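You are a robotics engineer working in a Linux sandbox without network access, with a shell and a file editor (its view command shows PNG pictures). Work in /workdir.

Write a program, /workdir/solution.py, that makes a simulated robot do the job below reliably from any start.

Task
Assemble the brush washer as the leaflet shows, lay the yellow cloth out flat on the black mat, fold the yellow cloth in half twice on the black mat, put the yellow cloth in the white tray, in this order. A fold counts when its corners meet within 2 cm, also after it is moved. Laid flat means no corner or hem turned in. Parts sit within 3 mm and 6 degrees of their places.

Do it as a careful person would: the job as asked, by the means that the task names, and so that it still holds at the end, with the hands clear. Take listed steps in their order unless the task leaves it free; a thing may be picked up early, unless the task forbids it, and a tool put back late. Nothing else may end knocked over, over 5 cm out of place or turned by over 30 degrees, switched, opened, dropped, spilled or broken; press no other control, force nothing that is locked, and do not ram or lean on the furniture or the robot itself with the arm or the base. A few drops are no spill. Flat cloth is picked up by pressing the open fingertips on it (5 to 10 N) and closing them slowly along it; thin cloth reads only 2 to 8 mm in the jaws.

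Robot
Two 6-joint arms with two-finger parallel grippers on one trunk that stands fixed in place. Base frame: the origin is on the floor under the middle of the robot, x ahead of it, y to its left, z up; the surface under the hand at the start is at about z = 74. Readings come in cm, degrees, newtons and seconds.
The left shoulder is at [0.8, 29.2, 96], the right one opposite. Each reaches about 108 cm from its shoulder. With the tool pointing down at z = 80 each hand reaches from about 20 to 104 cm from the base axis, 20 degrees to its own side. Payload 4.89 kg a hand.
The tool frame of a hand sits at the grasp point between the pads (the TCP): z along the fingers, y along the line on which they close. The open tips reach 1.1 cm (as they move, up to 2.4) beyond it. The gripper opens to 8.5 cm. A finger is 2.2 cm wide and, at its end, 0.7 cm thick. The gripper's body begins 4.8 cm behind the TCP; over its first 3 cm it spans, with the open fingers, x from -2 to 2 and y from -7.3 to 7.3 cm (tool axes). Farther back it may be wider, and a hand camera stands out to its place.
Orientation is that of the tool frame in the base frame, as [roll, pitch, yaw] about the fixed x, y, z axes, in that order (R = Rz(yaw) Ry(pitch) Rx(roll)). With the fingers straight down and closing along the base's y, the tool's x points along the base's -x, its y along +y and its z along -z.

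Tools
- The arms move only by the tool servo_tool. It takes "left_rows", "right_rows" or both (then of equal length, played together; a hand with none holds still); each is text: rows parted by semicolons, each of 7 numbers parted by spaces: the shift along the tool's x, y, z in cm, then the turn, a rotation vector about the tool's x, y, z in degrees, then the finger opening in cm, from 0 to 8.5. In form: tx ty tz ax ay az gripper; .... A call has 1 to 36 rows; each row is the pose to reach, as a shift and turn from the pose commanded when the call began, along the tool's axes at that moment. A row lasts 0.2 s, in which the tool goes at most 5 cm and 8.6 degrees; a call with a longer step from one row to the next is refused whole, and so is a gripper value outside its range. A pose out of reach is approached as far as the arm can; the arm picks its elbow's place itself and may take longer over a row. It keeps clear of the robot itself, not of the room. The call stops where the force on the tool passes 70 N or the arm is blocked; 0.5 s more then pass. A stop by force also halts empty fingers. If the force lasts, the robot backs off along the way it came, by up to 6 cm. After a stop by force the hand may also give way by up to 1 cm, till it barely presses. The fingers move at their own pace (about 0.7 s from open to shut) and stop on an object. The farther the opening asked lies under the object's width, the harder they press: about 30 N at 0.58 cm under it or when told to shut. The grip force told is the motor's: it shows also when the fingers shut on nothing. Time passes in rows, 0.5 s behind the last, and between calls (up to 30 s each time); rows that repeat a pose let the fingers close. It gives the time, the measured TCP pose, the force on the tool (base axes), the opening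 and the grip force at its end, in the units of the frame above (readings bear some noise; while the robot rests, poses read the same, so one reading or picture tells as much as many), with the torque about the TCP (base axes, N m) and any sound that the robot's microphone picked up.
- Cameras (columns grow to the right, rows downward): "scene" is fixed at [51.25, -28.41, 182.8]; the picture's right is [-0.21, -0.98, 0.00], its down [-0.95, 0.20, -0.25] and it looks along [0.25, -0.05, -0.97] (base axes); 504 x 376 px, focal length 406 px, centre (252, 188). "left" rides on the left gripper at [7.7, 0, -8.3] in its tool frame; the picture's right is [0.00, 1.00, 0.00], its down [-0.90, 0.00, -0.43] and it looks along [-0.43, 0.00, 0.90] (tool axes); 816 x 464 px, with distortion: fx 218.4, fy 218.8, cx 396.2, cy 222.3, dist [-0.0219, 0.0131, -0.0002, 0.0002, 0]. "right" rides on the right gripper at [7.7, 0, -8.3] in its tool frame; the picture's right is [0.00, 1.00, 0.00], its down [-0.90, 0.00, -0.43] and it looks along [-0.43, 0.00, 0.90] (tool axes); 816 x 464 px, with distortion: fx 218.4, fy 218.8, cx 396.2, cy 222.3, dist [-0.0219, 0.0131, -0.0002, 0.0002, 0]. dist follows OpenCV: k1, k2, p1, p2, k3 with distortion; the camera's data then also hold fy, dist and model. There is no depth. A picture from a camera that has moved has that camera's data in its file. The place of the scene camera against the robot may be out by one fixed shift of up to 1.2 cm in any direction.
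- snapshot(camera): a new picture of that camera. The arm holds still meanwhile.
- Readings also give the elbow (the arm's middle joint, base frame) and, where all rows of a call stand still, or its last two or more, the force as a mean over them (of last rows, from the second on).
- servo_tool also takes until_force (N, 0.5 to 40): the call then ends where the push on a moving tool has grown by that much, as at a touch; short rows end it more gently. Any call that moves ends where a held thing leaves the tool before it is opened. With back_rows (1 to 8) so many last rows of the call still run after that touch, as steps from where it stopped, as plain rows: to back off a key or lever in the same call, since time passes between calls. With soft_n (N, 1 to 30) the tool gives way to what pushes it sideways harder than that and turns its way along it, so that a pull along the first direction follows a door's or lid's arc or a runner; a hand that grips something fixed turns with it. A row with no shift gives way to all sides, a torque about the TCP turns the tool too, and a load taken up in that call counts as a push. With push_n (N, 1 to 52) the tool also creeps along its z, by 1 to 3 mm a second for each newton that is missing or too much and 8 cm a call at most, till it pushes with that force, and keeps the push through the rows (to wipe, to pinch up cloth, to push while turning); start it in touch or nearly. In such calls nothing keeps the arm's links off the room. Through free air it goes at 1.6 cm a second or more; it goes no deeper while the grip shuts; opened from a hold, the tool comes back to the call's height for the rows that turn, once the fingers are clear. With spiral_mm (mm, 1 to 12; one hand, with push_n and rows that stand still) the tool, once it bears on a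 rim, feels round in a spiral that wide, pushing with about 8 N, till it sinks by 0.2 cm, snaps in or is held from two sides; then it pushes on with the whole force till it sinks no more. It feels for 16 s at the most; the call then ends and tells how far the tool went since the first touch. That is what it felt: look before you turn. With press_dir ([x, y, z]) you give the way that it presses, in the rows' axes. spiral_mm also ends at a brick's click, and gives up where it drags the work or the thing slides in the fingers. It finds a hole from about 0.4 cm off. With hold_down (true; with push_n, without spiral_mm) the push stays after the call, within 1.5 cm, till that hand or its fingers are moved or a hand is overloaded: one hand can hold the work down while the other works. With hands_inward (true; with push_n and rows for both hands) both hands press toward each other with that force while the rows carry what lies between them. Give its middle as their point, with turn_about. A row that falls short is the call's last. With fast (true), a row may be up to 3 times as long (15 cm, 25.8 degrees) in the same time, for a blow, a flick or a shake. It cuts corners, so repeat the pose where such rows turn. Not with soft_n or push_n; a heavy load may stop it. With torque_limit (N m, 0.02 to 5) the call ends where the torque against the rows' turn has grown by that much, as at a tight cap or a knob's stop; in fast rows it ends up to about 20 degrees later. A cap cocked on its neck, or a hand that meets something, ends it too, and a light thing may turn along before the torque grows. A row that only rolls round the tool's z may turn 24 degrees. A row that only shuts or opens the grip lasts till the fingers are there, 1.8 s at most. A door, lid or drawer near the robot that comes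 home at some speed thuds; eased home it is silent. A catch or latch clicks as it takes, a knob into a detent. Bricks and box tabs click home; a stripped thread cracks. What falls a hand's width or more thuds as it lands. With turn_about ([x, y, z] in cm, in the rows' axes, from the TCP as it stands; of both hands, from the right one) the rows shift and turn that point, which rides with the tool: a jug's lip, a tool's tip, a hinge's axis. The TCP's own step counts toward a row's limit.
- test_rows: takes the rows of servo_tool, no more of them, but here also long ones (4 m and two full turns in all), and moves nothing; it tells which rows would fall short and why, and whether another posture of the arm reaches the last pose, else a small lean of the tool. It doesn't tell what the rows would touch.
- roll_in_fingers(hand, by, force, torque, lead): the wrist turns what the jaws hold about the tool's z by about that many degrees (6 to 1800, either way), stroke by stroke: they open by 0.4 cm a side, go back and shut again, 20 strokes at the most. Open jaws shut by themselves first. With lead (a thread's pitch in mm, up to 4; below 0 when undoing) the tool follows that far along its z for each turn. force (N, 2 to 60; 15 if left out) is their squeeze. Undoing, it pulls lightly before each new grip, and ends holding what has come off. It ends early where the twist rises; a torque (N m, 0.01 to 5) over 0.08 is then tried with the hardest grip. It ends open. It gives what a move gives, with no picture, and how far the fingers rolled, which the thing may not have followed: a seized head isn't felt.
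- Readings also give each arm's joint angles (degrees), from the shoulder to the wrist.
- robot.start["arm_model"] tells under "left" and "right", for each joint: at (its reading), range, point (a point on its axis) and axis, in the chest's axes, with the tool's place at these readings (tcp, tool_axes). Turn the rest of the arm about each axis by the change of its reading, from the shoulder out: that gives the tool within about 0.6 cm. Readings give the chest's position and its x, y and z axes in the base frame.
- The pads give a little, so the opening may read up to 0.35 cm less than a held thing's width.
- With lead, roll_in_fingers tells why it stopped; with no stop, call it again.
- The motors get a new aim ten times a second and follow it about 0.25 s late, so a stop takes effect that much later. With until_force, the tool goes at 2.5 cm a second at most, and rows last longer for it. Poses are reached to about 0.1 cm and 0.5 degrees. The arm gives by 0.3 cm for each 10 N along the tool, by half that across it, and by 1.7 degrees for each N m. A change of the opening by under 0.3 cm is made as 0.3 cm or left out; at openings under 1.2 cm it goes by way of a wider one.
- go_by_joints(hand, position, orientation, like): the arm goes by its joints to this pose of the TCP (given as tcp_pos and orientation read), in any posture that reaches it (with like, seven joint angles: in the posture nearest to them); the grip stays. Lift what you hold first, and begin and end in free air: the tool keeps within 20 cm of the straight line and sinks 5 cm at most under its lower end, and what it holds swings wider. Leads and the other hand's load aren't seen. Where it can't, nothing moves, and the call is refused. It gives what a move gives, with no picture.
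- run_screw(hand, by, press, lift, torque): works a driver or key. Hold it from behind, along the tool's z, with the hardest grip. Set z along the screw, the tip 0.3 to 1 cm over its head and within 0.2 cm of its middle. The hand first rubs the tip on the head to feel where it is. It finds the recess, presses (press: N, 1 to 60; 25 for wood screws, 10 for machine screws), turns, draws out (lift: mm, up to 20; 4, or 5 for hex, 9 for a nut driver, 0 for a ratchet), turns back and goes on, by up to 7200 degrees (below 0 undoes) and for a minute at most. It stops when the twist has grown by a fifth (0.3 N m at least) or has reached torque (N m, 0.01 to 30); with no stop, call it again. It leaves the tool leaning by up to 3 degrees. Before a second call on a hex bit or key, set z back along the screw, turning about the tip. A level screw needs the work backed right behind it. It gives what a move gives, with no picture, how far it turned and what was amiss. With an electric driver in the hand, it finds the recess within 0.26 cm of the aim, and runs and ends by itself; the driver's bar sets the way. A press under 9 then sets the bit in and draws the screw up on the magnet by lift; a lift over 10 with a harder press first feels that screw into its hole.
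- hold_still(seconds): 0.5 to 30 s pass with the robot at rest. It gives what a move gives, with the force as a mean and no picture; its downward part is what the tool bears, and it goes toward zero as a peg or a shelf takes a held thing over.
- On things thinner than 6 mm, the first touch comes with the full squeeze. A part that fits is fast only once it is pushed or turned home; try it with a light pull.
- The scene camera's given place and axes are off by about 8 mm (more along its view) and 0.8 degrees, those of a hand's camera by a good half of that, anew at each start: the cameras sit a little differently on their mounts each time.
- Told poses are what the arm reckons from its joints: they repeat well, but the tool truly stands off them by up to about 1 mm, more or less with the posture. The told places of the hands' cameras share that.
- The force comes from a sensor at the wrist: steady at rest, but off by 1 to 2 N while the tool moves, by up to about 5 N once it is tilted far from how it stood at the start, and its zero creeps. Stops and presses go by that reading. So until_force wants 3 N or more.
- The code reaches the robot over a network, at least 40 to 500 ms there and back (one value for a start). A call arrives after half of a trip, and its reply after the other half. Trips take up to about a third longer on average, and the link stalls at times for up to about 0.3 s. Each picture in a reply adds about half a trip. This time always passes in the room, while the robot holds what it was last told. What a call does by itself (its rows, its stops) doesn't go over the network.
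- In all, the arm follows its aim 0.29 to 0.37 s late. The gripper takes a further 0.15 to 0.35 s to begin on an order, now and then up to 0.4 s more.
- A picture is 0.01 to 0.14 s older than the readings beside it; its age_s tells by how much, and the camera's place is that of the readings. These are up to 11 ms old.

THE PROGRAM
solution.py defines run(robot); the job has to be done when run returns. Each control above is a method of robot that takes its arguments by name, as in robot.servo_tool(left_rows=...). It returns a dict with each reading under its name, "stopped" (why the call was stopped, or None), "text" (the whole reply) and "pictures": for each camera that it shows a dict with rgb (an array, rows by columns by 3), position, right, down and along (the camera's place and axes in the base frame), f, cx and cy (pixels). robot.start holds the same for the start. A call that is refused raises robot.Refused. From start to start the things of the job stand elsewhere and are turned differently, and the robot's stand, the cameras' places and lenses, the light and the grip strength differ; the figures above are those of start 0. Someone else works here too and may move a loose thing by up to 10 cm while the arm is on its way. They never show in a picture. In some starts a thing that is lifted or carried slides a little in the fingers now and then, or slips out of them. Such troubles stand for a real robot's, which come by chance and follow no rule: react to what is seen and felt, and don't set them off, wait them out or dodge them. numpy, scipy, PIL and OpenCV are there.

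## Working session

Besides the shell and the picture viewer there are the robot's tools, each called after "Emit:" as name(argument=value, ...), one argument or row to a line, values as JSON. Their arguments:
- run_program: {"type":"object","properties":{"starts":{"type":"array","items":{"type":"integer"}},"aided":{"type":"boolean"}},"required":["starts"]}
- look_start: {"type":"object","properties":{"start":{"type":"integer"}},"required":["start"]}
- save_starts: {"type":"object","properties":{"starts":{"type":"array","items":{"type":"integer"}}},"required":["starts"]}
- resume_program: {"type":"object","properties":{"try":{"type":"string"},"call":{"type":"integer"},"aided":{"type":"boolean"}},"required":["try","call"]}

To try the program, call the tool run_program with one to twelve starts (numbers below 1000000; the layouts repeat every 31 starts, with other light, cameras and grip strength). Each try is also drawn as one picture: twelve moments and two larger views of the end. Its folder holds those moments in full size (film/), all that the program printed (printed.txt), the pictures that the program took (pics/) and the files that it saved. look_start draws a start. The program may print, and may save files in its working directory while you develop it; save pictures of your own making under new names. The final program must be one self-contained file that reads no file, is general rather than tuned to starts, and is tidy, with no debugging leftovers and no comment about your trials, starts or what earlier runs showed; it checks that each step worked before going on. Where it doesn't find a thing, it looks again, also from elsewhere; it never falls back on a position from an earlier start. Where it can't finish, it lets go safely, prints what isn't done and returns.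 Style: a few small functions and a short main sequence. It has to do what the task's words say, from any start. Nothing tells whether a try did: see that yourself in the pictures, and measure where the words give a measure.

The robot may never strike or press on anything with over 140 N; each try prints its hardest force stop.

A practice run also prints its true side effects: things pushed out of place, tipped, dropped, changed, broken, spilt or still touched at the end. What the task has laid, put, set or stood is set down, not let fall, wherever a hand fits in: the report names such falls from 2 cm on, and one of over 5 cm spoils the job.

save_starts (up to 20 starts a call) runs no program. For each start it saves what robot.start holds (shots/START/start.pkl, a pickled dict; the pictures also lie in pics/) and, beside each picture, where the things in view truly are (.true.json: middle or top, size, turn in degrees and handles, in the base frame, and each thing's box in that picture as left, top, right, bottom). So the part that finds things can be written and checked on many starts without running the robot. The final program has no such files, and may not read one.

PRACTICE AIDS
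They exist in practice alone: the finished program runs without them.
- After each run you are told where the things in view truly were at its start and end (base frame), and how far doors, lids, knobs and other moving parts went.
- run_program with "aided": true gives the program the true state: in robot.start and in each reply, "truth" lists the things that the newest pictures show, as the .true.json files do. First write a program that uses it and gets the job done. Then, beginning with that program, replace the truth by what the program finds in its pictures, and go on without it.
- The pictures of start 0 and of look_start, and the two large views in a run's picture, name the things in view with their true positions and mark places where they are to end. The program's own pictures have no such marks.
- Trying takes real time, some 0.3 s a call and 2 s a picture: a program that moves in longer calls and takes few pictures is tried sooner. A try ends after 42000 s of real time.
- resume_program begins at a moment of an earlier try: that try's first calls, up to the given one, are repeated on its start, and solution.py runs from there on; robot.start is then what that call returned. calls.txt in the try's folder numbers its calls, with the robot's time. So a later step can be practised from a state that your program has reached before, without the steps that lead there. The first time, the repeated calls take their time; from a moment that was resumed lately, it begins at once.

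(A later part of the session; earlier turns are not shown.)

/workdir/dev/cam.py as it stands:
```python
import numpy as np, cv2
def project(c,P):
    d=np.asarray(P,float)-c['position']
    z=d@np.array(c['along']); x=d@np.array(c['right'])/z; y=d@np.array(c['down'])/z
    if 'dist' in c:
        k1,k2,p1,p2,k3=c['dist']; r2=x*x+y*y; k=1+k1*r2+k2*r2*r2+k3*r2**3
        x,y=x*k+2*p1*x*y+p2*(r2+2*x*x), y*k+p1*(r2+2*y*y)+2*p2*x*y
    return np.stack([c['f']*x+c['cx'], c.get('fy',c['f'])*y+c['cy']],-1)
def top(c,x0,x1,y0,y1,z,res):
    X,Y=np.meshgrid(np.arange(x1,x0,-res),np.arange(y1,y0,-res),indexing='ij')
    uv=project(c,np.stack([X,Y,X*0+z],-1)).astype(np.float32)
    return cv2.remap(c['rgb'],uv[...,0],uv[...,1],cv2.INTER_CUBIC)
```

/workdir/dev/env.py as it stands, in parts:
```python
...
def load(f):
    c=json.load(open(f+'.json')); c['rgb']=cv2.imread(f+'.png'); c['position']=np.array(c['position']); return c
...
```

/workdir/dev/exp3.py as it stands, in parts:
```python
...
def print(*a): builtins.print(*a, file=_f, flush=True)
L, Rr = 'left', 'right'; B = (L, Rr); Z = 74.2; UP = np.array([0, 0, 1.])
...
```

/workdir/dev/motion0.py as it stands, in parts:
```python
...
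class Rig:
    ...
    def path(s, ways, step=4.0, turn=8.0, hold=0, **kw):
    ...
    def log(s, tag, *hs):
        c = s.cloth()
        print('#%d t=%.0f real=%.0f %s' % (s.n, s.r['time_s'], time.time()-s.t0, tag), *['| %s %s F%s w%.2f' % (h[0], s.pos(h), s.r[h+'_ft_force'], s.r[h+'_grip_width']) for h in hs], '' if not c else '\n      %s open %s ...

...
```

```bash
cd /workdir; cat > dev/brief.py <<'E'
import sys,re
for d in sys.argv[1:]:
    out='\n== '+d.split('start')[1]+' '; L=open(d+'/log.txt').read().split('\n')
    for i,l in enumerate(L):
        s=re.sub(r' +',' ',l.strip()).replace('[ ','[').replace('. ',' ').replace('.]',']')
        if s.startswith(('pinch ','hang','laid','[[','stopped stopped in row')) and 'blocked' not in s: continue
        if s.startswith('#'):
            if 'LOOK' in s: out+=' => %s %s\n'%(s.split('LOOK ')[1],re.search(r'open ([\d.]+)',L[i+1]).group(1))
            elif 'span' in s: out+=' span '+s.split('span ')[1]
            continue
        s=re.sub(r'^up (\w) (w\S+) z\S+',r'\1 \2',s).replace('released','rel').replace(' out ',':').replace(' side ',',').replace(' z ',',')
        s=re.sub(r'^touch.*',lambda m:'M'+'/'.join(re.findall(r'M(\S+)',m.group(0))),s)
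        out+=' '+s+';'
    print(out,end='')
E
python3 dev/brief.py runs/008_start{2,4,13,21,9,17,27,3,18,5,23,11}
```

```text
== 2  VARIANT D 2.4 tilt 0 stay1 0 rel 0.2 both on True; => heap 0.28
 M-0.01/-0.05; l w0.00 c3[1.4 -0.2 2.6]; r w0.35 c2[0.3 0.1 0.2]; MISS ['left']; M-0.02; l w0.00 c3[1.4 -0.1 2.7]; MISS ['left']; M0.11; l w0.00 c3[1.5 -0.2 2.1]; MISS ['left']; GAVE UP; => r1 0.29
 ;
== 4  VARIANT D 3.2 tilt 0 stay1 0 rel 0.2 both on False; => heap 0.31
 M0.09/-0.07; l w0.20 c3[1.2 0 0 ]; r w0.29 c2[1.1 1.4 0.6]; span 21.2 rel l c3:-0.9,0.9,0.8; rel r c2:-0.3,-2.1,3.2; => r1 0.72
 M0.02/-0.07; l w0.20 c0[-0.1 -0 0.1]; r w0.16 c1[-0.5 0.1 -0.3]; span 26.2 rel l c0:-0.9,1.4,0.5; rel r c1:-0.3,0.8,0.8; => r2 0.9
 M-0.08/-0.06; l w0.29 c3[0.4 -0.1 -0.1]; r w0.16 c2[0.2 0.1 0.1]; span 25.8 rel l c3:0.8,-0.6,1.1; rel r c2:1.2,0.9,1.4; => r2 1.0
 M0.06/-0.00; l w0.12 c0[-1 0.4 1.2]; r w0.33 c3[-0.3 0.1 -0.5]; rel l c0:-2.2,-0.3,2.7; rel r c3:0.3,1.6,1.5; => f1 0.57
 FOLD1 err [2 11.7 0.6] [-1.6 10.4 0 ]; ;
== 13  VARIANT D 2.4 tilt 2 stay1 1 rel 0.2 both on False; => heap 0.33
 M0.03/-0.07; l w0.25 c3[0.9 -0 0.2]; r w0.28 c2[2.2 1.3 -0.9]; span 23.5 rel l c3:1.7,0.4,1.8; rel r c2:0.1,-3.7,0.8; => r1 0.86
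 M-0.07/0.02; l w0.15 c0[-0.2 -0 0 ]; r w0.25 c1[-0.6 0 -1.4]; span 27.5 rel l c0:1.6,-2.1,1.0; rel r c1:2.6,-0.2,0.5; => r2 1.0
 M-0.05/0.05; l w0.20 c3[0 0.1 0.5]; r w0.15 c0[-0.2 0 -0.3]; rel l c2:2.2,0.1,0.1 c3:-0.1,0.2,1.4; rel r c0:1.3,0.2,0.7 c1:2.4,-0.3,0.2; => f1 0.52
 FOLD1 err [1.8 1.5 1.3] [-0.4 1.1 0.5]; SLIDE 1.5 asked [-1.8 -1.5 -1.3] top [-0.6 -0.7 0.5] under [0 0 0]; SLIDE 1.5 asked [0.4 -1.1 -0.5] top [0.1 0 0 ] under [0 0 -0.1]; => f1s 0.51
 M0.02/-0.02; l w0.00; r w0.28 c3[0.3 -0 -1.2] c2[2.4 0.3 0.8]; MISS ['left']; M0.03; l w0.33; rel l; rel r c0:1.9,-1.2,0.5 c1:2.2,-2.2,0.1 c2:-1.6,-2.6,1.9 c3:-0.2,-0.8,3.3; => f2 0.23
 FOLD2 spread 4.3 [[1.3, 0.5, -1.0], [1.6, -0.6, -1.4], [-2.2, -0.8, 0.4], [-0.8, 1.0, 1.8]]; M-0.02; r w0.65 c0[-1.4 -0.3 0.5] c2[2.2 -0.3 -0.8] c3[-0.1 -0.1 -3.2] c1[-0.7 -5.6 1.9]; stopped stopped in row 3 (right hand): the arm was blocked (forearm on something outside); the commanded pose is now the measured one; rel r c0:3.1,1.1,0.3 c2:2.8,-2.5,1.6 c3:4.2,2.1,2.2; => tray 0.25
 FINAL spread 15.8 [[3.7, 1.6, -0.8], [-10.0, -2.2, -0.8], [1.2, -1.1, 0.5], [5.2, 1.7, 1.1]]; ;
== 21  VARIANT D 3.2 tilt 2 stay1 1 rel 0.2 both on True; => heap 0.33
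 M-0.07/0.02; l w0.00 c3[1.7 -2 2.4]; r w0.23 c2[2.2 0.9 1.4]; MISS ['left']; M-0.05; l w0.23 c3[1.1 -0 -0 ]; span 21.2 rel l c3:-1.0,0.8,0.5; rel r c2:-1.7,-2.7,3.3; => r1 0.78
 M0.23/-0.02; l w0.16 c0[-0.1 -0.1 -0 ]; r w0.21 c1[-0.4 0 -1.3]; span 24.5 rel l c0:2.1,-0.5,1.4; rel r c1:2.4,-0.5,0.4; => r2 1.0
 M0.10/-0.08; l w0.21 c3[0.3 0.6 0.9]; r w0.16 c0[0.1 -0 -1.8]; rel l c2:2.9,0.3,0.4 c3:-0.6,-0.0,1.7; rel r c0:2.8,-0.5,0.6 c1:2.8,-0.1,0.1; => f1 0.51
 FOLD1 err [2.3 2.7 1.3] [-0.3 -0.3 0.5]; SLIDE 4 asked [-2.3 -2.7 -1.3] top [-1.7 -1.7 0.1] under [-0.3 -0.6 -0.3]; SLIDE 4 asked [1.9 3.2 0 ] top [1.9 2.4 0 ] under [1.6 2.6 0 ]; => f1s 0.52
 M-0.01/0.04; l w0.16; r w0.21 c3[0.4 2.2 0.1] c2[0.8 5 2.6]; rel l; rel r c3:-1.8,-0.5,1.8; => f2 0.33
 FOLD2 spread 23.1 [[4.7, -7.6, -0.3], [8.3, -0.4, -0.4], [-12.2, 8.1, -0.6], [-0.9, -0.2, 1.3]]; M0.03; r w0.23 c2[3.4 1.1 0.6]; stopped stopped in row 4 (right hand): the arm was blocked (forearm on something outside); the commanded pose is now the measured one; stopped stopped in row 3 (right hand): the arm was blocked; the commanded pose is now the measured one; rel r c2:-3.4,-2.0,0.5; => tray 0.38
 FINAL spread 27.2 [[-9.3, 8.5, -0.5], [-5.6, 0.9, 0.8], [11.2, -9.4, -0.0], [3.6, 0.0, -0.2]]; ;
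== 9  VARIANT D 2.4 tilt 0 stay1 0 rel 0.9 both on False; => heap 0.26
 M0.01/0.06; l w0.33 c3[0.3 -0.1 -0.2]; r w0.24 c2[2.1 0.1 0.1]; span 14.5 rel l c3:1.5,0.6,1.7; rel r c2:3.0,-2.7,1.7; => r1 0.65
 M-0.19/-0.03; l w0.00 c0[-0.1 -1.6 2.5]; r w0.29 c1[-0.1 0.1 -1.2]; MISS ['left']; M-0.02; l w0.15 c0[-0.4 0 0.1]; span 26.4 rel l c0:2.1,-1.6,1.0; rel r c1:2.3,0.7,0.7; => r2 0.99
 M0.03/0.01; l w0.15 c3[0.1 0 0.1]; r w0.15 c0[0.2 -0 -1.1]; rel l c2:2.1,-0.0,0.1 c3:0.3,0.8,1.1; rel r c0:1.8,-0.1,1.9 c1:2.0,0.0,0.6; => f1 0.49
 FOLD1 err [1.8 0.6 1 ] [-0.2 0 1.3]; SLIDE 1.5 asked [-1.8 -0.6 -1 ] top [0 0 0] under [0 0 0]; => f1s 0.49
 M-0.06/0.01; l w0.15; r w0.20 c3[1 0.9 0.1] c2[1.3 4.4 2.3]; rel l; rel r c0:2.0,-3.1,0.3 c1:3.6,-0.9,0.4 c3:0.4,-1.3,1.4; => f2 0.28
 FOLD2 spread 20.5 [[4.1, -3.9, -0.2], [5.7, -1.8, -0.2], [-12.4, 7.9, -0.5], [2.5, -2.1, 0.8]]; M-0.01; r w0.44 c2[3.9 1.5 2.7]; stopped stopped in row 2 (right hand): the arm was blocked (forearm on something outside); the commanded pose is now the measured one; rel r c2:-3.5,-2.9,1.5; => tray 0.26
 FINAL spread 11.0 [[-4.2, 0.1, 0.0], [-4.1, 2.8, -0.0], [6.2, -1.1, 0.2], [2.2, -1.9, -0.2]]; ;
== 17  VARIANT D 3.2 tilt 0 stay1 0 rel 0.9 both on False; => heap 0.29
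 M-0.13/0.03; l w0.16 c3[1.2 0.1 -0.6]; r w0.23 c2[1.4 0 -0.1]; span 26.8 rel l c3:1.9,1.3,1.5; rel r c2:5.1,2.2,4.5; => r1 0.89
 M-0.04/0.01; l w0.16 c0[-0 0 0]; r w0.28 c1[0.2 0 -1.2]; span 19.6 rel l c0:-1.0,1.3,2.2; rel r c1:2.8,1.1,1.3; => r2 0.81
 M0.03/0.09; l w0.21 c3[0.7 0 -0.1]; r w0.23 c2[-0.7 1.7 1 ]; span 20.2 rel l c3:0.6,-0.3,1.6; rel r c2:-4.8,3.0,1.8; => r2 0.82
 ;
== 27  VARIANT D 2.4 tilt 2 stay1 1 rel 0.9 both on True; => heap 0.33
 M-0.09/0.01; l w0.26 c3[0.7 0 0.1]; r w0.26 c2[1 0 -0.6]; span 27.5 rel l c3:1.3,0.3,1.9; rel r c2:1.9,-0.8,1.4; => r1 0.96
 M-0.06/-0.03; l w0.00 c0[-0.2 -1.5 2.5]; r w0.19 c1[-0.3 -0 -1.1]; MISS ['left']; M-0.09; l w0.19 c0[-0 -0.1 0.2]; span 26.1 rel l c0:2.0,-1.3,1.7; rel r c1:2.1,-0.0,0.1; => r2 0.99
 M-0.06/0.02; l w0.16 c3[0.1 0.2 0.7]; r w0.19 c0[0 0 -1.8]; rel l; rel r c0:3.7,2.8,0.1; => f1 0.53
 FOLD1 err [7.4 9.1 0.2] [3.5 5.8 0 ]; ;
== 3  VARIANT D 3.2 tilt 2 stay1 1 rel 0.9 both on False; => heap 0.29
 M-0.10/-0.02; l w0.00 c3[1.7 -0.7 2.2]; r w0.25 c2[1.2 -0 0.1]; MISS ['left']; M-0.12; l w0.00 c3[1.5 0.1 2.1]; MISS ['left']; M-0.06; l w0.19 c3[0.7 0 0.8]; span 29.3 rel l c3:-1.4,-1.5,0.6; rel r c2:0.5,-1.0,1.2; => r1 0.87
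 M0.01/0.04; l w0.15 c0[-0.2 -0.1 0.1]; r w0.28 c1[-0.8 0 -1.6]; span 24.2 rel l c0:2.2,-0.5,1.0; rel r c1:3.4,0.5,0.1; => r2 1.0
 M0.01/0.01; l w0.25 c3[-0 0.5 0.8]; r w0.25 c0[-0.3 0 -1.1]; rel l c2:2.8,-0.0,0.1 c3:0.5,0.4,2.1; rel r c0:2.4,-0.3,2.5 c1:2.7,-0.0,0.1; => f1 0.5
 FOLD1 err [1.9 1.4 2 ] [-0.4 0 2.4]; SLIDE 4 asked [-1.9 -1.4 -2 ] top [-1.1 -0.6 -0.1] under [-0.4 -0.1 0 ]; SLIDE 4 asked [0.8 2.2 -0.9] top [0.8 1.5 -0.3] under [0.2 0.2 0 ]; => f1s 0.5
 M-0.09/-0.00; l w0.19; r w0.43 c3[-0.2 -0.1 -1 ] c2[1.9 0.6 2 ]; rel l; rel r c0:2.8,-1.7,0.2 c1:3.0,-0.8,0.1 c2:-1.2,-1.7,0.7 c3:-0.3,-0.6,3.7; => f2 0.22
 FOLD2 spread 4.9 [[1.8, -0.4, -1.0], [1.9, 0.5, -1.1], [-2.2, -0.6, -0.5], [-1.4, 0.6, 2.5]]; M-0.07; r w0.53 c3[1.2 -1.7 -2.3] c2[3 0.3 -0.7] c0[-0.7 -4.8 1.3] c1[-1.6 -4.6 2 ]; stopped stopped in row 20 (right hand): the arm was blocked; the commanded pose is now the measured one; stopped stopped in row 4 (right hand): the arm was blocked; the commanded pose is now the measured one; stopped stopped in row 3 (right hand): the arm was blocked (forearm on something outside); the commanded pose is now the measured one; rel r c2:3.6,-1.5,2.5 c3:7.0,0.2,3.0; => tray 0.32
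 FINAL spread 14.8 [[-1.9, 5.5, -1.1], [-6.2, 3.1, -1.3], [2.2, -3.8, 0.9], [5.8, -5.0, 1.4]]; ;
== 18  VARIANT D 2.4 tilt 0 stay1 0 rel 1.6 both on False; => heap 0.26
 M0.06/-0.10; l w0.12 c3[1.2 -0 -0.2]; r w0.32 c2[2 0.1 -1.4]; span 24.8 rel l c3:2.0,1.1,1.3; rel r c2:-0.0,-1.4,2.3; => r1 0.9
 M-0.02/0.04; l w0.08 c0[-0.2 -0.1 0.2]; r w0.20 c1[0.1 -0 -0.5]; MISS ['left']; M-0.03; l w0.16 c0[-0 -0.1 0.2]; span 28.5 rel l c0:2.0,-1.5,1.6; rel r c1:1.3,0.7,0.6; => r2 1.0
 M-0.01/-0.10; l w0.00 c3[-0.3 1.6 2.5]; r w0.16 c0[-0.9 -0 -0.9]; MISS ['left']; M0.01; l w0.16 c3[0.8 1.3 0.9]; rel l c2:2.0,0.0,1.1 c3:-0.5,0.8,2.4; rel r c0:2.9,-0.9,0.3 c1:2.1,0.0,0.4; => f1 0.51
 FOLD1 err [2.4 1.1 1.3] [-0.2 -1.2 -0.1]; SLIDE 1.5 asked [-2.4 -1.1 -1.3] top [-0.9 -0.4 0 ] under [-0.4 -0.1 -0.3]; SLIDE 1.5 asked [0.7 1.9 0 ] top [0 0 -0.1] under [0 0 0]; => f1s 0.52
 M0.05/0.05; l w0.00; r w0.08 c3[0.4 -0 -0.2] c2[1.3 3.2 1.4]; MISS ['left', 'right']; M0.07/0.11; l w0.00; r w0.16 c3[-0.2 0.1 0 ] c2[1 4.4 1.7]; MISS ['left']; M0.05; l w0.00; MISS ['left']; GAVE UP; => f2 0.49
 ;
== 5  VARIANT D 3.2 tilt 0 stay1 0 rel 1.6 both on True; => heap 0.32
 M-0.05/0.02; l w0.19 c3[1.2 0 0 ]; r w0.29 c2[3.8 -0.7 -2.1]; span 22.9 rel l c3:-0.1,1.1,0.6; rel r c2:2.0,-4.1,0.4; => r1 0.65
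 M-0.04/0.01; l w0.13 c0[0.1 0 -0.1]; r w0.29 c1[0.4 1.1 1.7]; span 18.6 rel l c0:-1.4,-1.4,0.1; rel r; => r2 0.4
 M-0.05/0.07; l w0.19; r w0.00; MISS ['right']; M0.05; r w0.00; MISS ['right']; M0.10; r w0.00; MISS ['right']; GAVE UP; => r2 0.37
 ;
== 23  VARIANT D 2.4 tilt 2 stay1 1 rel 1.6 both on False; => heap 0.34
 M0.02/0.05; l w0.23 c3[0.9 0 0.1]; r w0.27 c2[3 2.5 2.1]; span 21.3 rel l c3:0.2,1.1,1.0; rel r; => r1 0.83
 M0.03/-0.03; l w0.04 c0[-0 -1.5 2.4]; r w0.15 c1[-0.3 -0 -1.7]; MISS ['left']; M0.02; l w0.23 c0[-0 -0.1 0.2]; span 26.2 rel l c0:2.4,-2.1,1.6; rel r c1:2.9,-0.4,0.1; => r2 1.0
 M-0.01/0.02; l w0.00 c3[0.7 1 2.9]; r w0.00 c0[0 4.2 1.3]; MISS ['left', 'right']; M0.01/-0.08; l w0.15 c3[0.1 0.1 0.3]; r w0.19 c0[0.4 -0.1 -1.1]; rel l c2:1.8,-0.3,0.1 c3:0.2,1.1,1.3; rel r c0:2.6,-1.9,1.3 c1:1.9,0.0,0.1; => f1 0.49
 FOLD1 err [2.1 0 1.2] [-1 -1.8 1.2]; SLIDE 1.5 asked [-2.1 0 -1.2] top [0 0 0] under [0 0 0]; SLIDE 1.5 asked [1 1.8 -1.2] top [1.2 1.3 -0.5] under [0 0 0]; => f1s 0.48
 M0.06/-0.07; l w0.19; r w0.00 c3[0 2 1.5] c2[0.1 4.8 2.4]; MISS ['right']; M0.05; r w0.23 c3[0.8 0.2 0.2] c2[1.1 4.1 2.3]; rel l; rel r c0:1.9,-3.1,0.1 c1:3.9,-1.0,0.1 c3:-0.4,-1.3,1.5; => f2 0.24
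 FOLD2 spread 18.2 [[3.0, -4.4, -0.3], [5.1, -2.4, -0.3], [-8.9, 9.3, -0.3], [0.8, -2.4, 1.1]]; M0.06; r w0.34 c2[1.3 2 2.9]; stopped stopped in row 20 (right hand): the arm was blocked; the commanded pose is now the measured one; stopped stopped in row 5 (right hand): the arm was blocked (forearm on something outside); the commanded pose is now the measured one; stopped stopped in row 3 (right hand): the arm was blocked; the commanded pose is now the measured one; rel r c2:-4.1,-0.9,0.7; => tray 0.3
 FINAL spread 17.0 [[1.3, 9.6, -0.6], [-6.1, -5.7, 0.5], [4.3, -4.2, -0.3], [0.5, 0.2, 0.3]]; ;
== 11  VARIANT D 3.2 tilt 2 stay1 1 rel 1.6 both on False; => heap 0.32
 M0.06/-0.03; l w0.21 c3[0.8 0.1 0 ]; r w0.25 c2[0.9 2.5 0.5]; span 20.6 rel l c3:-0.3,0.9,0.8; rel r; => r1 0.83
 M-0.08/-0.08; l w0.15 c0[-0.1 -0 0.1]; r w0.29 c1[0.1 0.1 -0.9]; span 25.7 rel l c0:2.1,-1.5,1.5; rel r c1:1.8,-0.0,0.9; => r2 1.0
 M0.00/0.10; l w0.21 c3[0.1 0.5 0.9]; r w0.21 c0[0.2 0 -2.6]; rel l c2:2.7,-0.1,0.1 c3:0.9,-0.1,2.1; rel r c0:4.0,-1.0,0.1 c1:2.6,-0.0,0.9; => f1 0.5
 FOLD1 err [1.3 1.2 2 ] [0.2 -1.7 -0.8]; SLIDE 4 asked [-1.3 -1.2 -2 ] top [-0.3 -0.3 -0.1] under [0 0 0]; SLIDE 4 asked [0.1 2.3 0.8] top [0.4 1.2 0 ] under [-0.3 0.3 -0.1]; => f1s 0.49
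 M-0.18/0.01; l w0.21; r w0.25 c3[-0.2 -0 -1.3] c2[1.9 3.4 2.2]; rel l; rel r c0:3.0,-2.9,0.1 c1:2.7,-0.8,0.6 c3:0.2,0.2,2.6; => f2 0.27
 FOLD2 spread 20.1 [[4.7, -4.4, -0.8], [4.5, -2.3, -0.2], [-11.2, 7.9, -0.8], [2.0, -1.2, 1.8]]; M-0.02; r w0.40 c2[2.9 2 2.5]; stopped stopped in row 20 (right hand): the arm was blocked; the commanded pose is now the measured one; stopped stopped in row 3 (right hand): the arm was blocked; the commanded pose is now the measured one; rel r c2:-2.0,-2.8,0.7 c3:-4.8,0.0,0.3; => tray 0.28
 FINAL spread 11.4 [[-5.4, -1.6, 1.0], [-5.2, -0.4, -0.2], [5.5, -1.0, -0.2], [4.9, 2.9, -0.7]]; ;
```

```bash
cd /workdir && FLOW=1 S=190 python3 dev/sheet.py '(r[12]|f.s?|tray)_look' 8 runs/008_start{4,13,21,9,17,27,3,18,5,23,11}
```

```text
(no output)
```

View /workdir/viz/a.png

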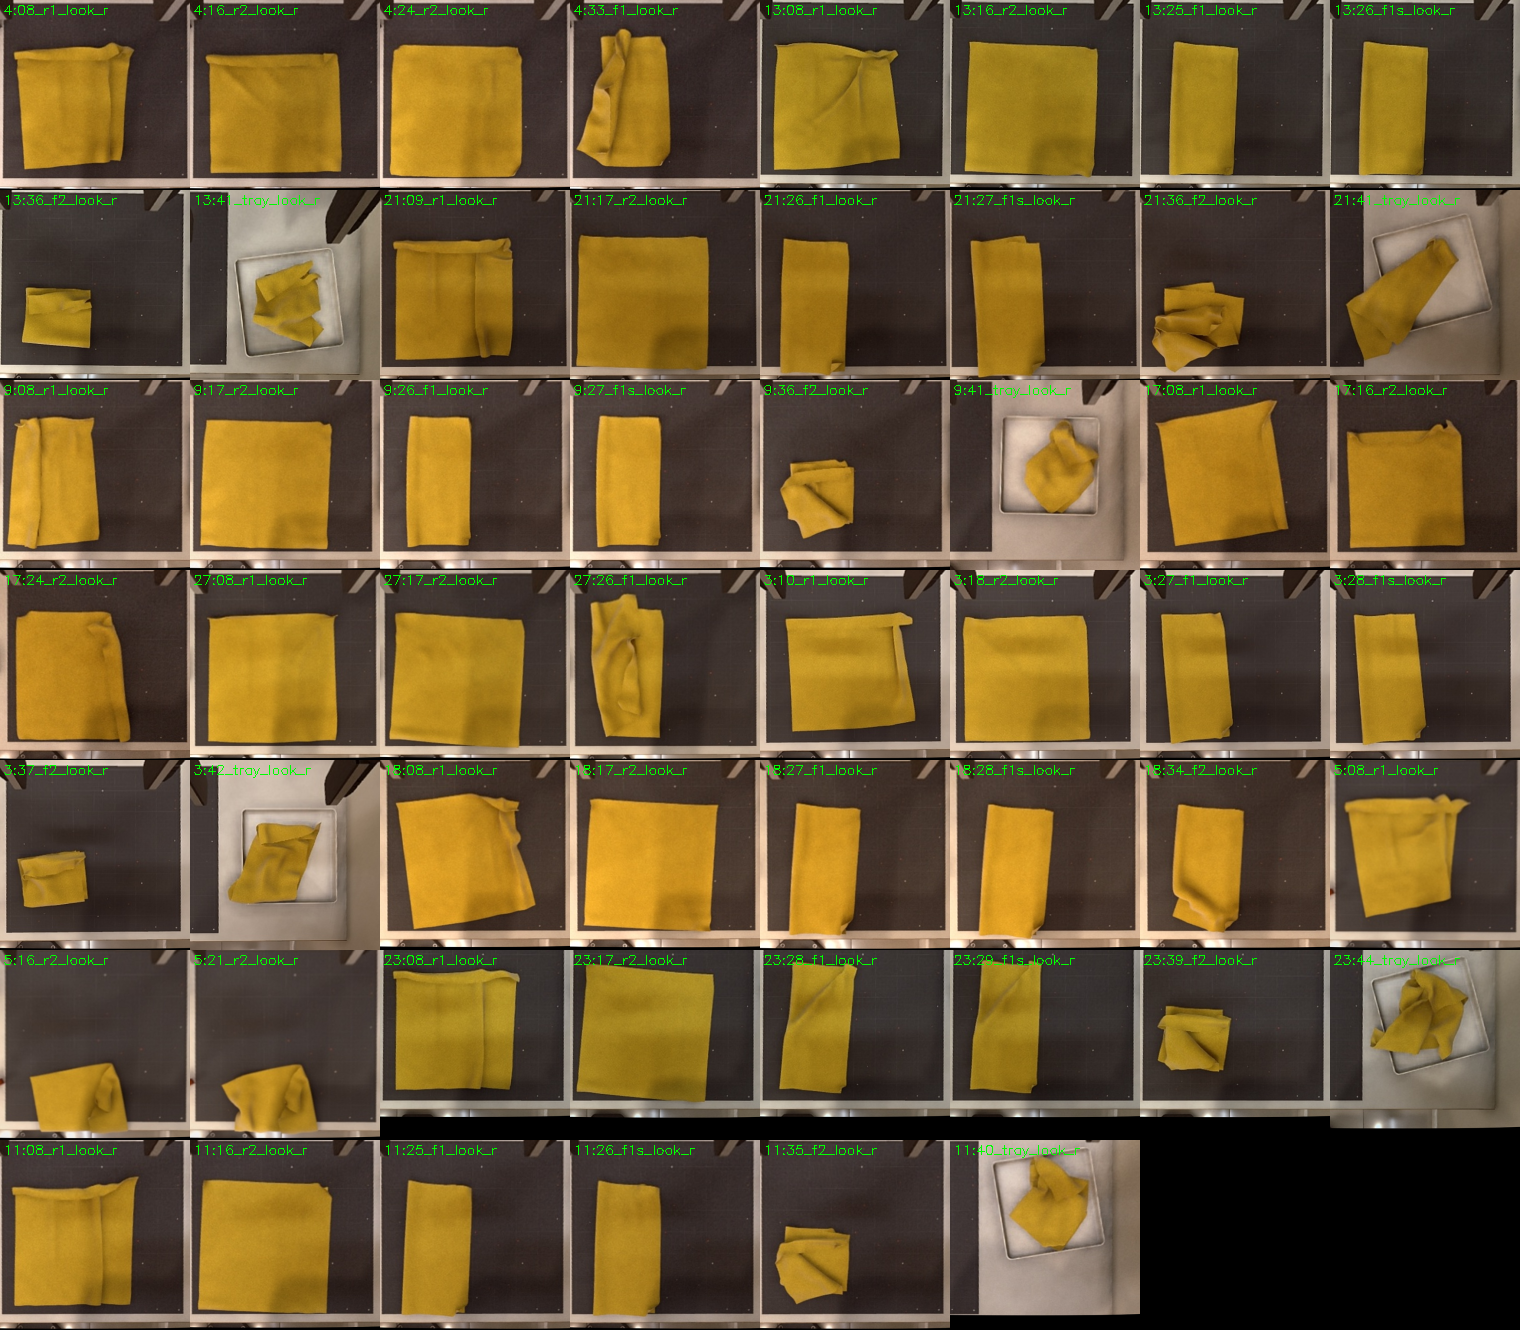

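```bash
cd /workdir && R=70 S=190 python3 dev/sheet.py 'r2_up|f1_(up|laid|open)' 8 runs/008_start{13,21,3,11}; O=viz/b.png R=100 S=220 python3 dev/sheet.py 'f2_(up_r|mid|laid_r|open_r)|tray_(up|over)' 7 runs/008_start{3,21,11}
```

```text
(no output)
```

View /workdir/viz/a.png

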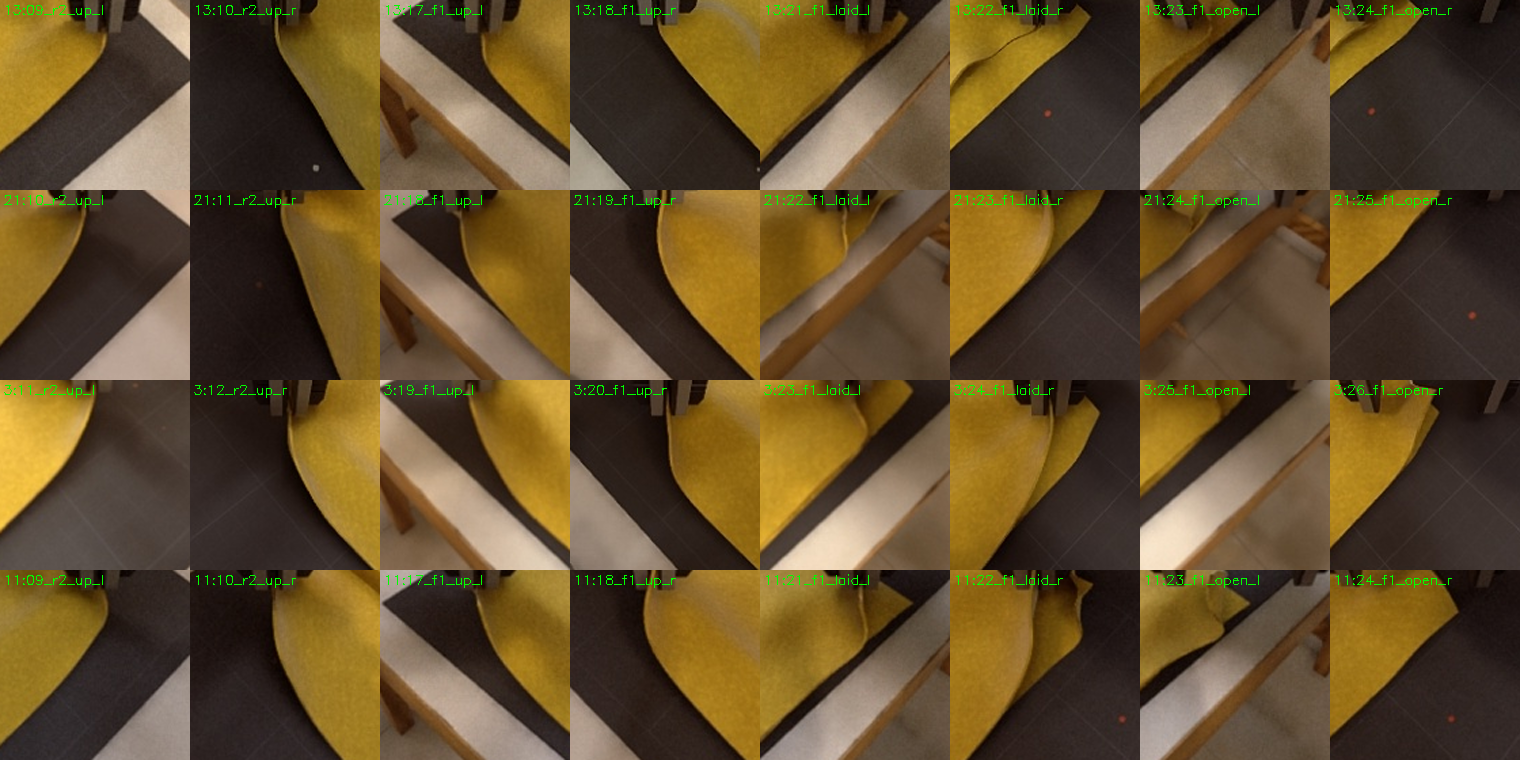

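View /workdir/viz/b.png

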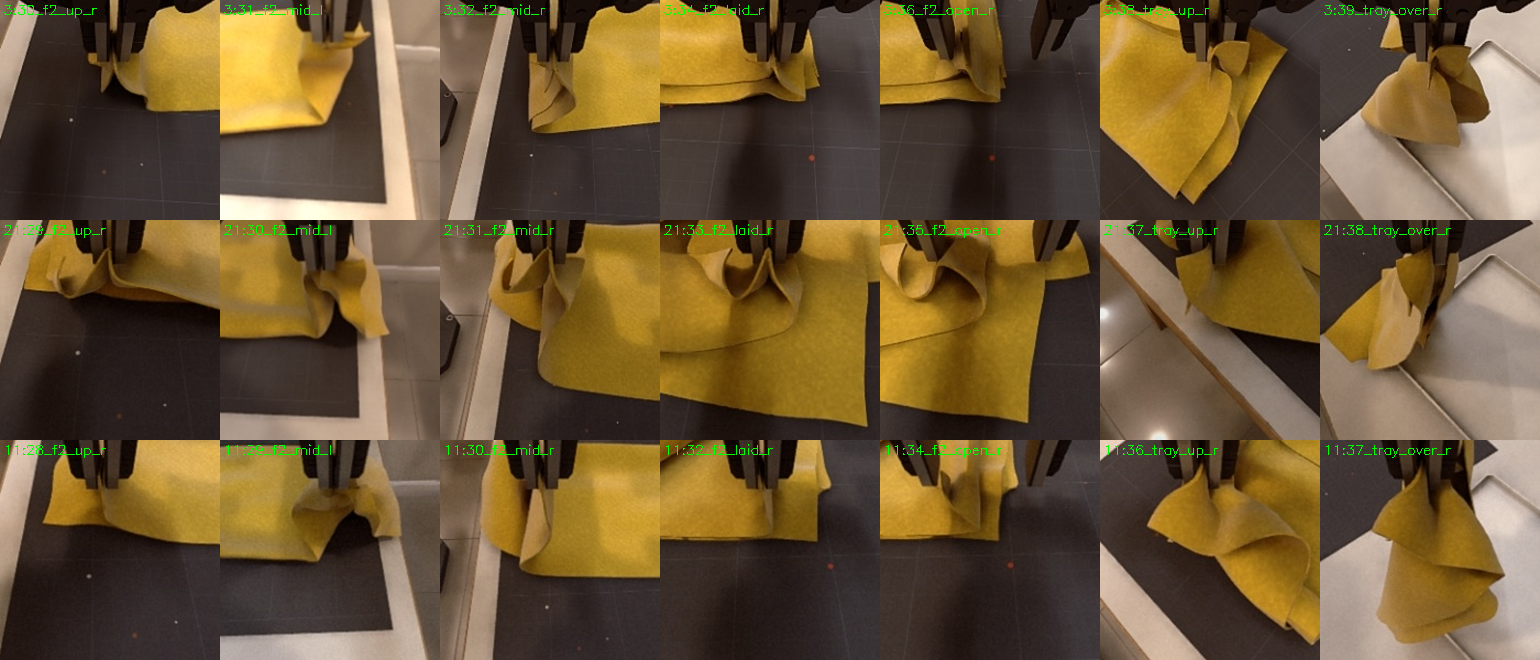

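```bash
cd /workdir
python3 - <<'E'
import sys,pickle,glob; sys.path.insert(0,'dev')
from cam import *
ims=[]
for k in (0,14,23,4):
    v=pickle.load(open(f'runs/006_start{k}/views.pkl','rb'))
    c=v[0]['pic']; im=top(c,45,105,-100,0,74,0.2).copy()
    for x in (57,): cv2.line(im,(0,int((105-x)/.2)),(60,int((105-x)/.2)),(255,0,0),1)
    for y in (-80,-85,-90): cv2.line(im,(int(-y/.2),0),(int(-y/.2),40),(255,0,0),1)
    cv2.putText(im,str(k),(5,20),0,0.6,(0,255,0),2); ims.append(im)
c=pickle.load(open('runs/008_start21/24_f1_open_l.pkl','rb')); e=cv2.rotate(cv2.imread('runs/008_start21/24_f1_open_l.jpg'),cv2.ROTATE_180)[:,:,::-1]
e=cv2.resize(e,(500,300)); f=cv2.resize(cv2.imread(sorted(glob.glob('runs/008_start13/film/*'))[-1])[:,:,::-1],(500,300))
cv2.imwrite('viz/a.png',np.vstack([np.hstack(ims[:3]),np.hstack([ims[3],e,f])])[:,:,::-1])
E
ls runs/008_start13/film; grep -h touch runs/008_start{3,11,13}/log.txt | tr '\n' ';'; grep -h -A1 "over tray" runs/008_start{13,21,9,3,23,11}/log.txt | head -0
```

```text
00_0s.png
01_11s.png
02_31s.png
03_51s.png
04_66s.png
05_79s.png
06_92s.png
07_104s.png
08_118s.png
09_145s.png
10_163s.png
11_182s.png
   touch l z74.68 M-0.10 r z74.40 M-0.02;   touch l z74.61 M-0.12;   touch l z74.64 M-0.06;   touch l z74.56 M0.01 r z74.54 M0.04;   touch l z74.77 M0.01 r z74.50 M0.01;   touch l z74.98 M-0.09 r z74.87 M-0.00;   touch r z75.02 M-0.07;   touch l z74.37 M0.06 r z74.45 M-0.03;   touch l z74.52 M-0.08 r z74.58 M-0.08;   touch l z74.76 M0.00 r z74.37 M0.10;   touch l z74.78 M-0.18 r z74.86 M0.01;   touch r z75.09 M-0.02;   touch l z74.47 M0.03 r z74.39 M-0.07;   touch l z74.42 M-0.07 r z74.52 M0.02;   touch l z74.59 M-0.05 r z74.39 M0.05;   touch l z74.76 M0.02 r z74.73 M-0.02;   touch l z74.54 M0.03;   touch r z75.01 M-0.02;
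```

View /workdir/viz/a.png

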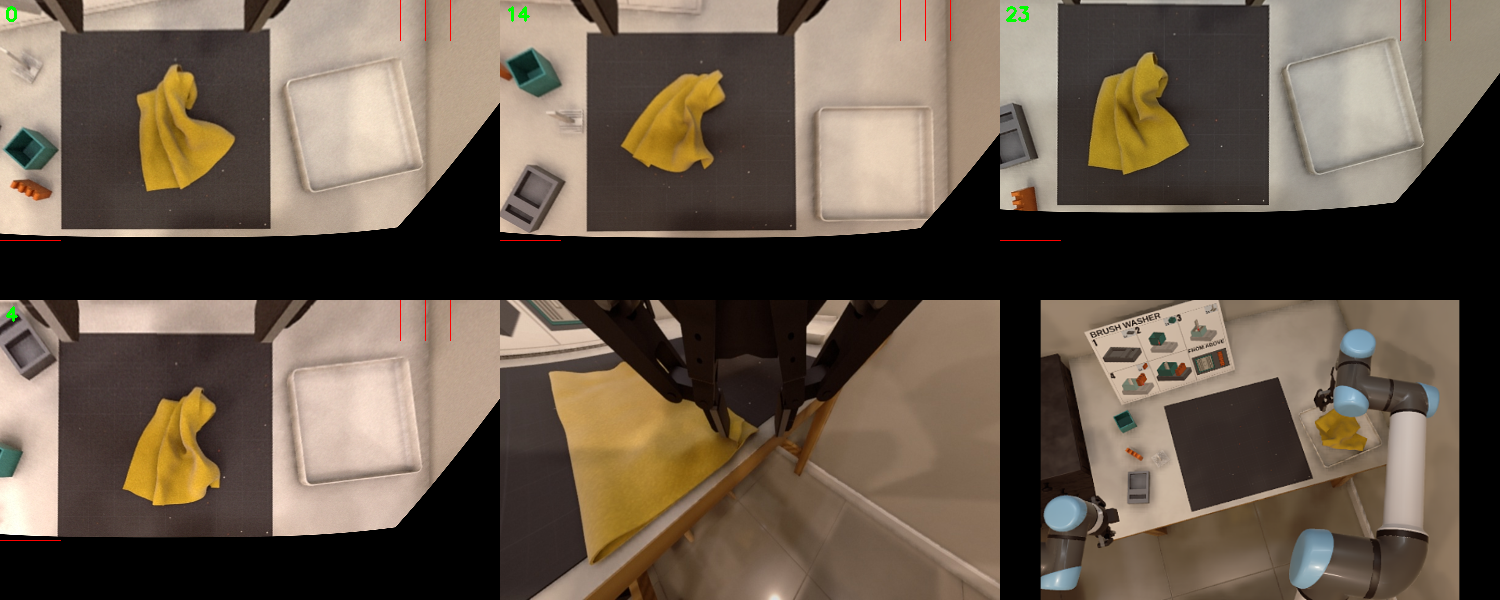

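```bash
cd /workdir; ls; ls dev runs | head -100
```

```text
dev
pics
runs
shots
solution.py
start0
summ.py
summ2.py
viz
dev:
brief.py
cam.py
crop.py
dims.py
env.py
exp1.py
exp2.py
exp3.py
heaps.py
ids.py
kin.py
looks.py
mock.py
mont.py
motion0.py
sheet.py
tab.py

runs:
003_start0
004_start0
005_start0
005_start22
005_start3
005_start9
006_start0
006_start1
006_start10
006_start14
006_start2
006_start23
006_start3
006_start4
006_start5
006_start6
006_start7
006_start9
007_start11
007_start13
007_start17
007_start18
007_start19
007_start2
007_start21
007_start23
007_start27
007_start3
007_start4
007_start9
008_start11
008_start13
008_start17
008_start18
008_start2
008_start21
008_start23
008_start27
008_start3
008_start4
008_start5
008_start9
```

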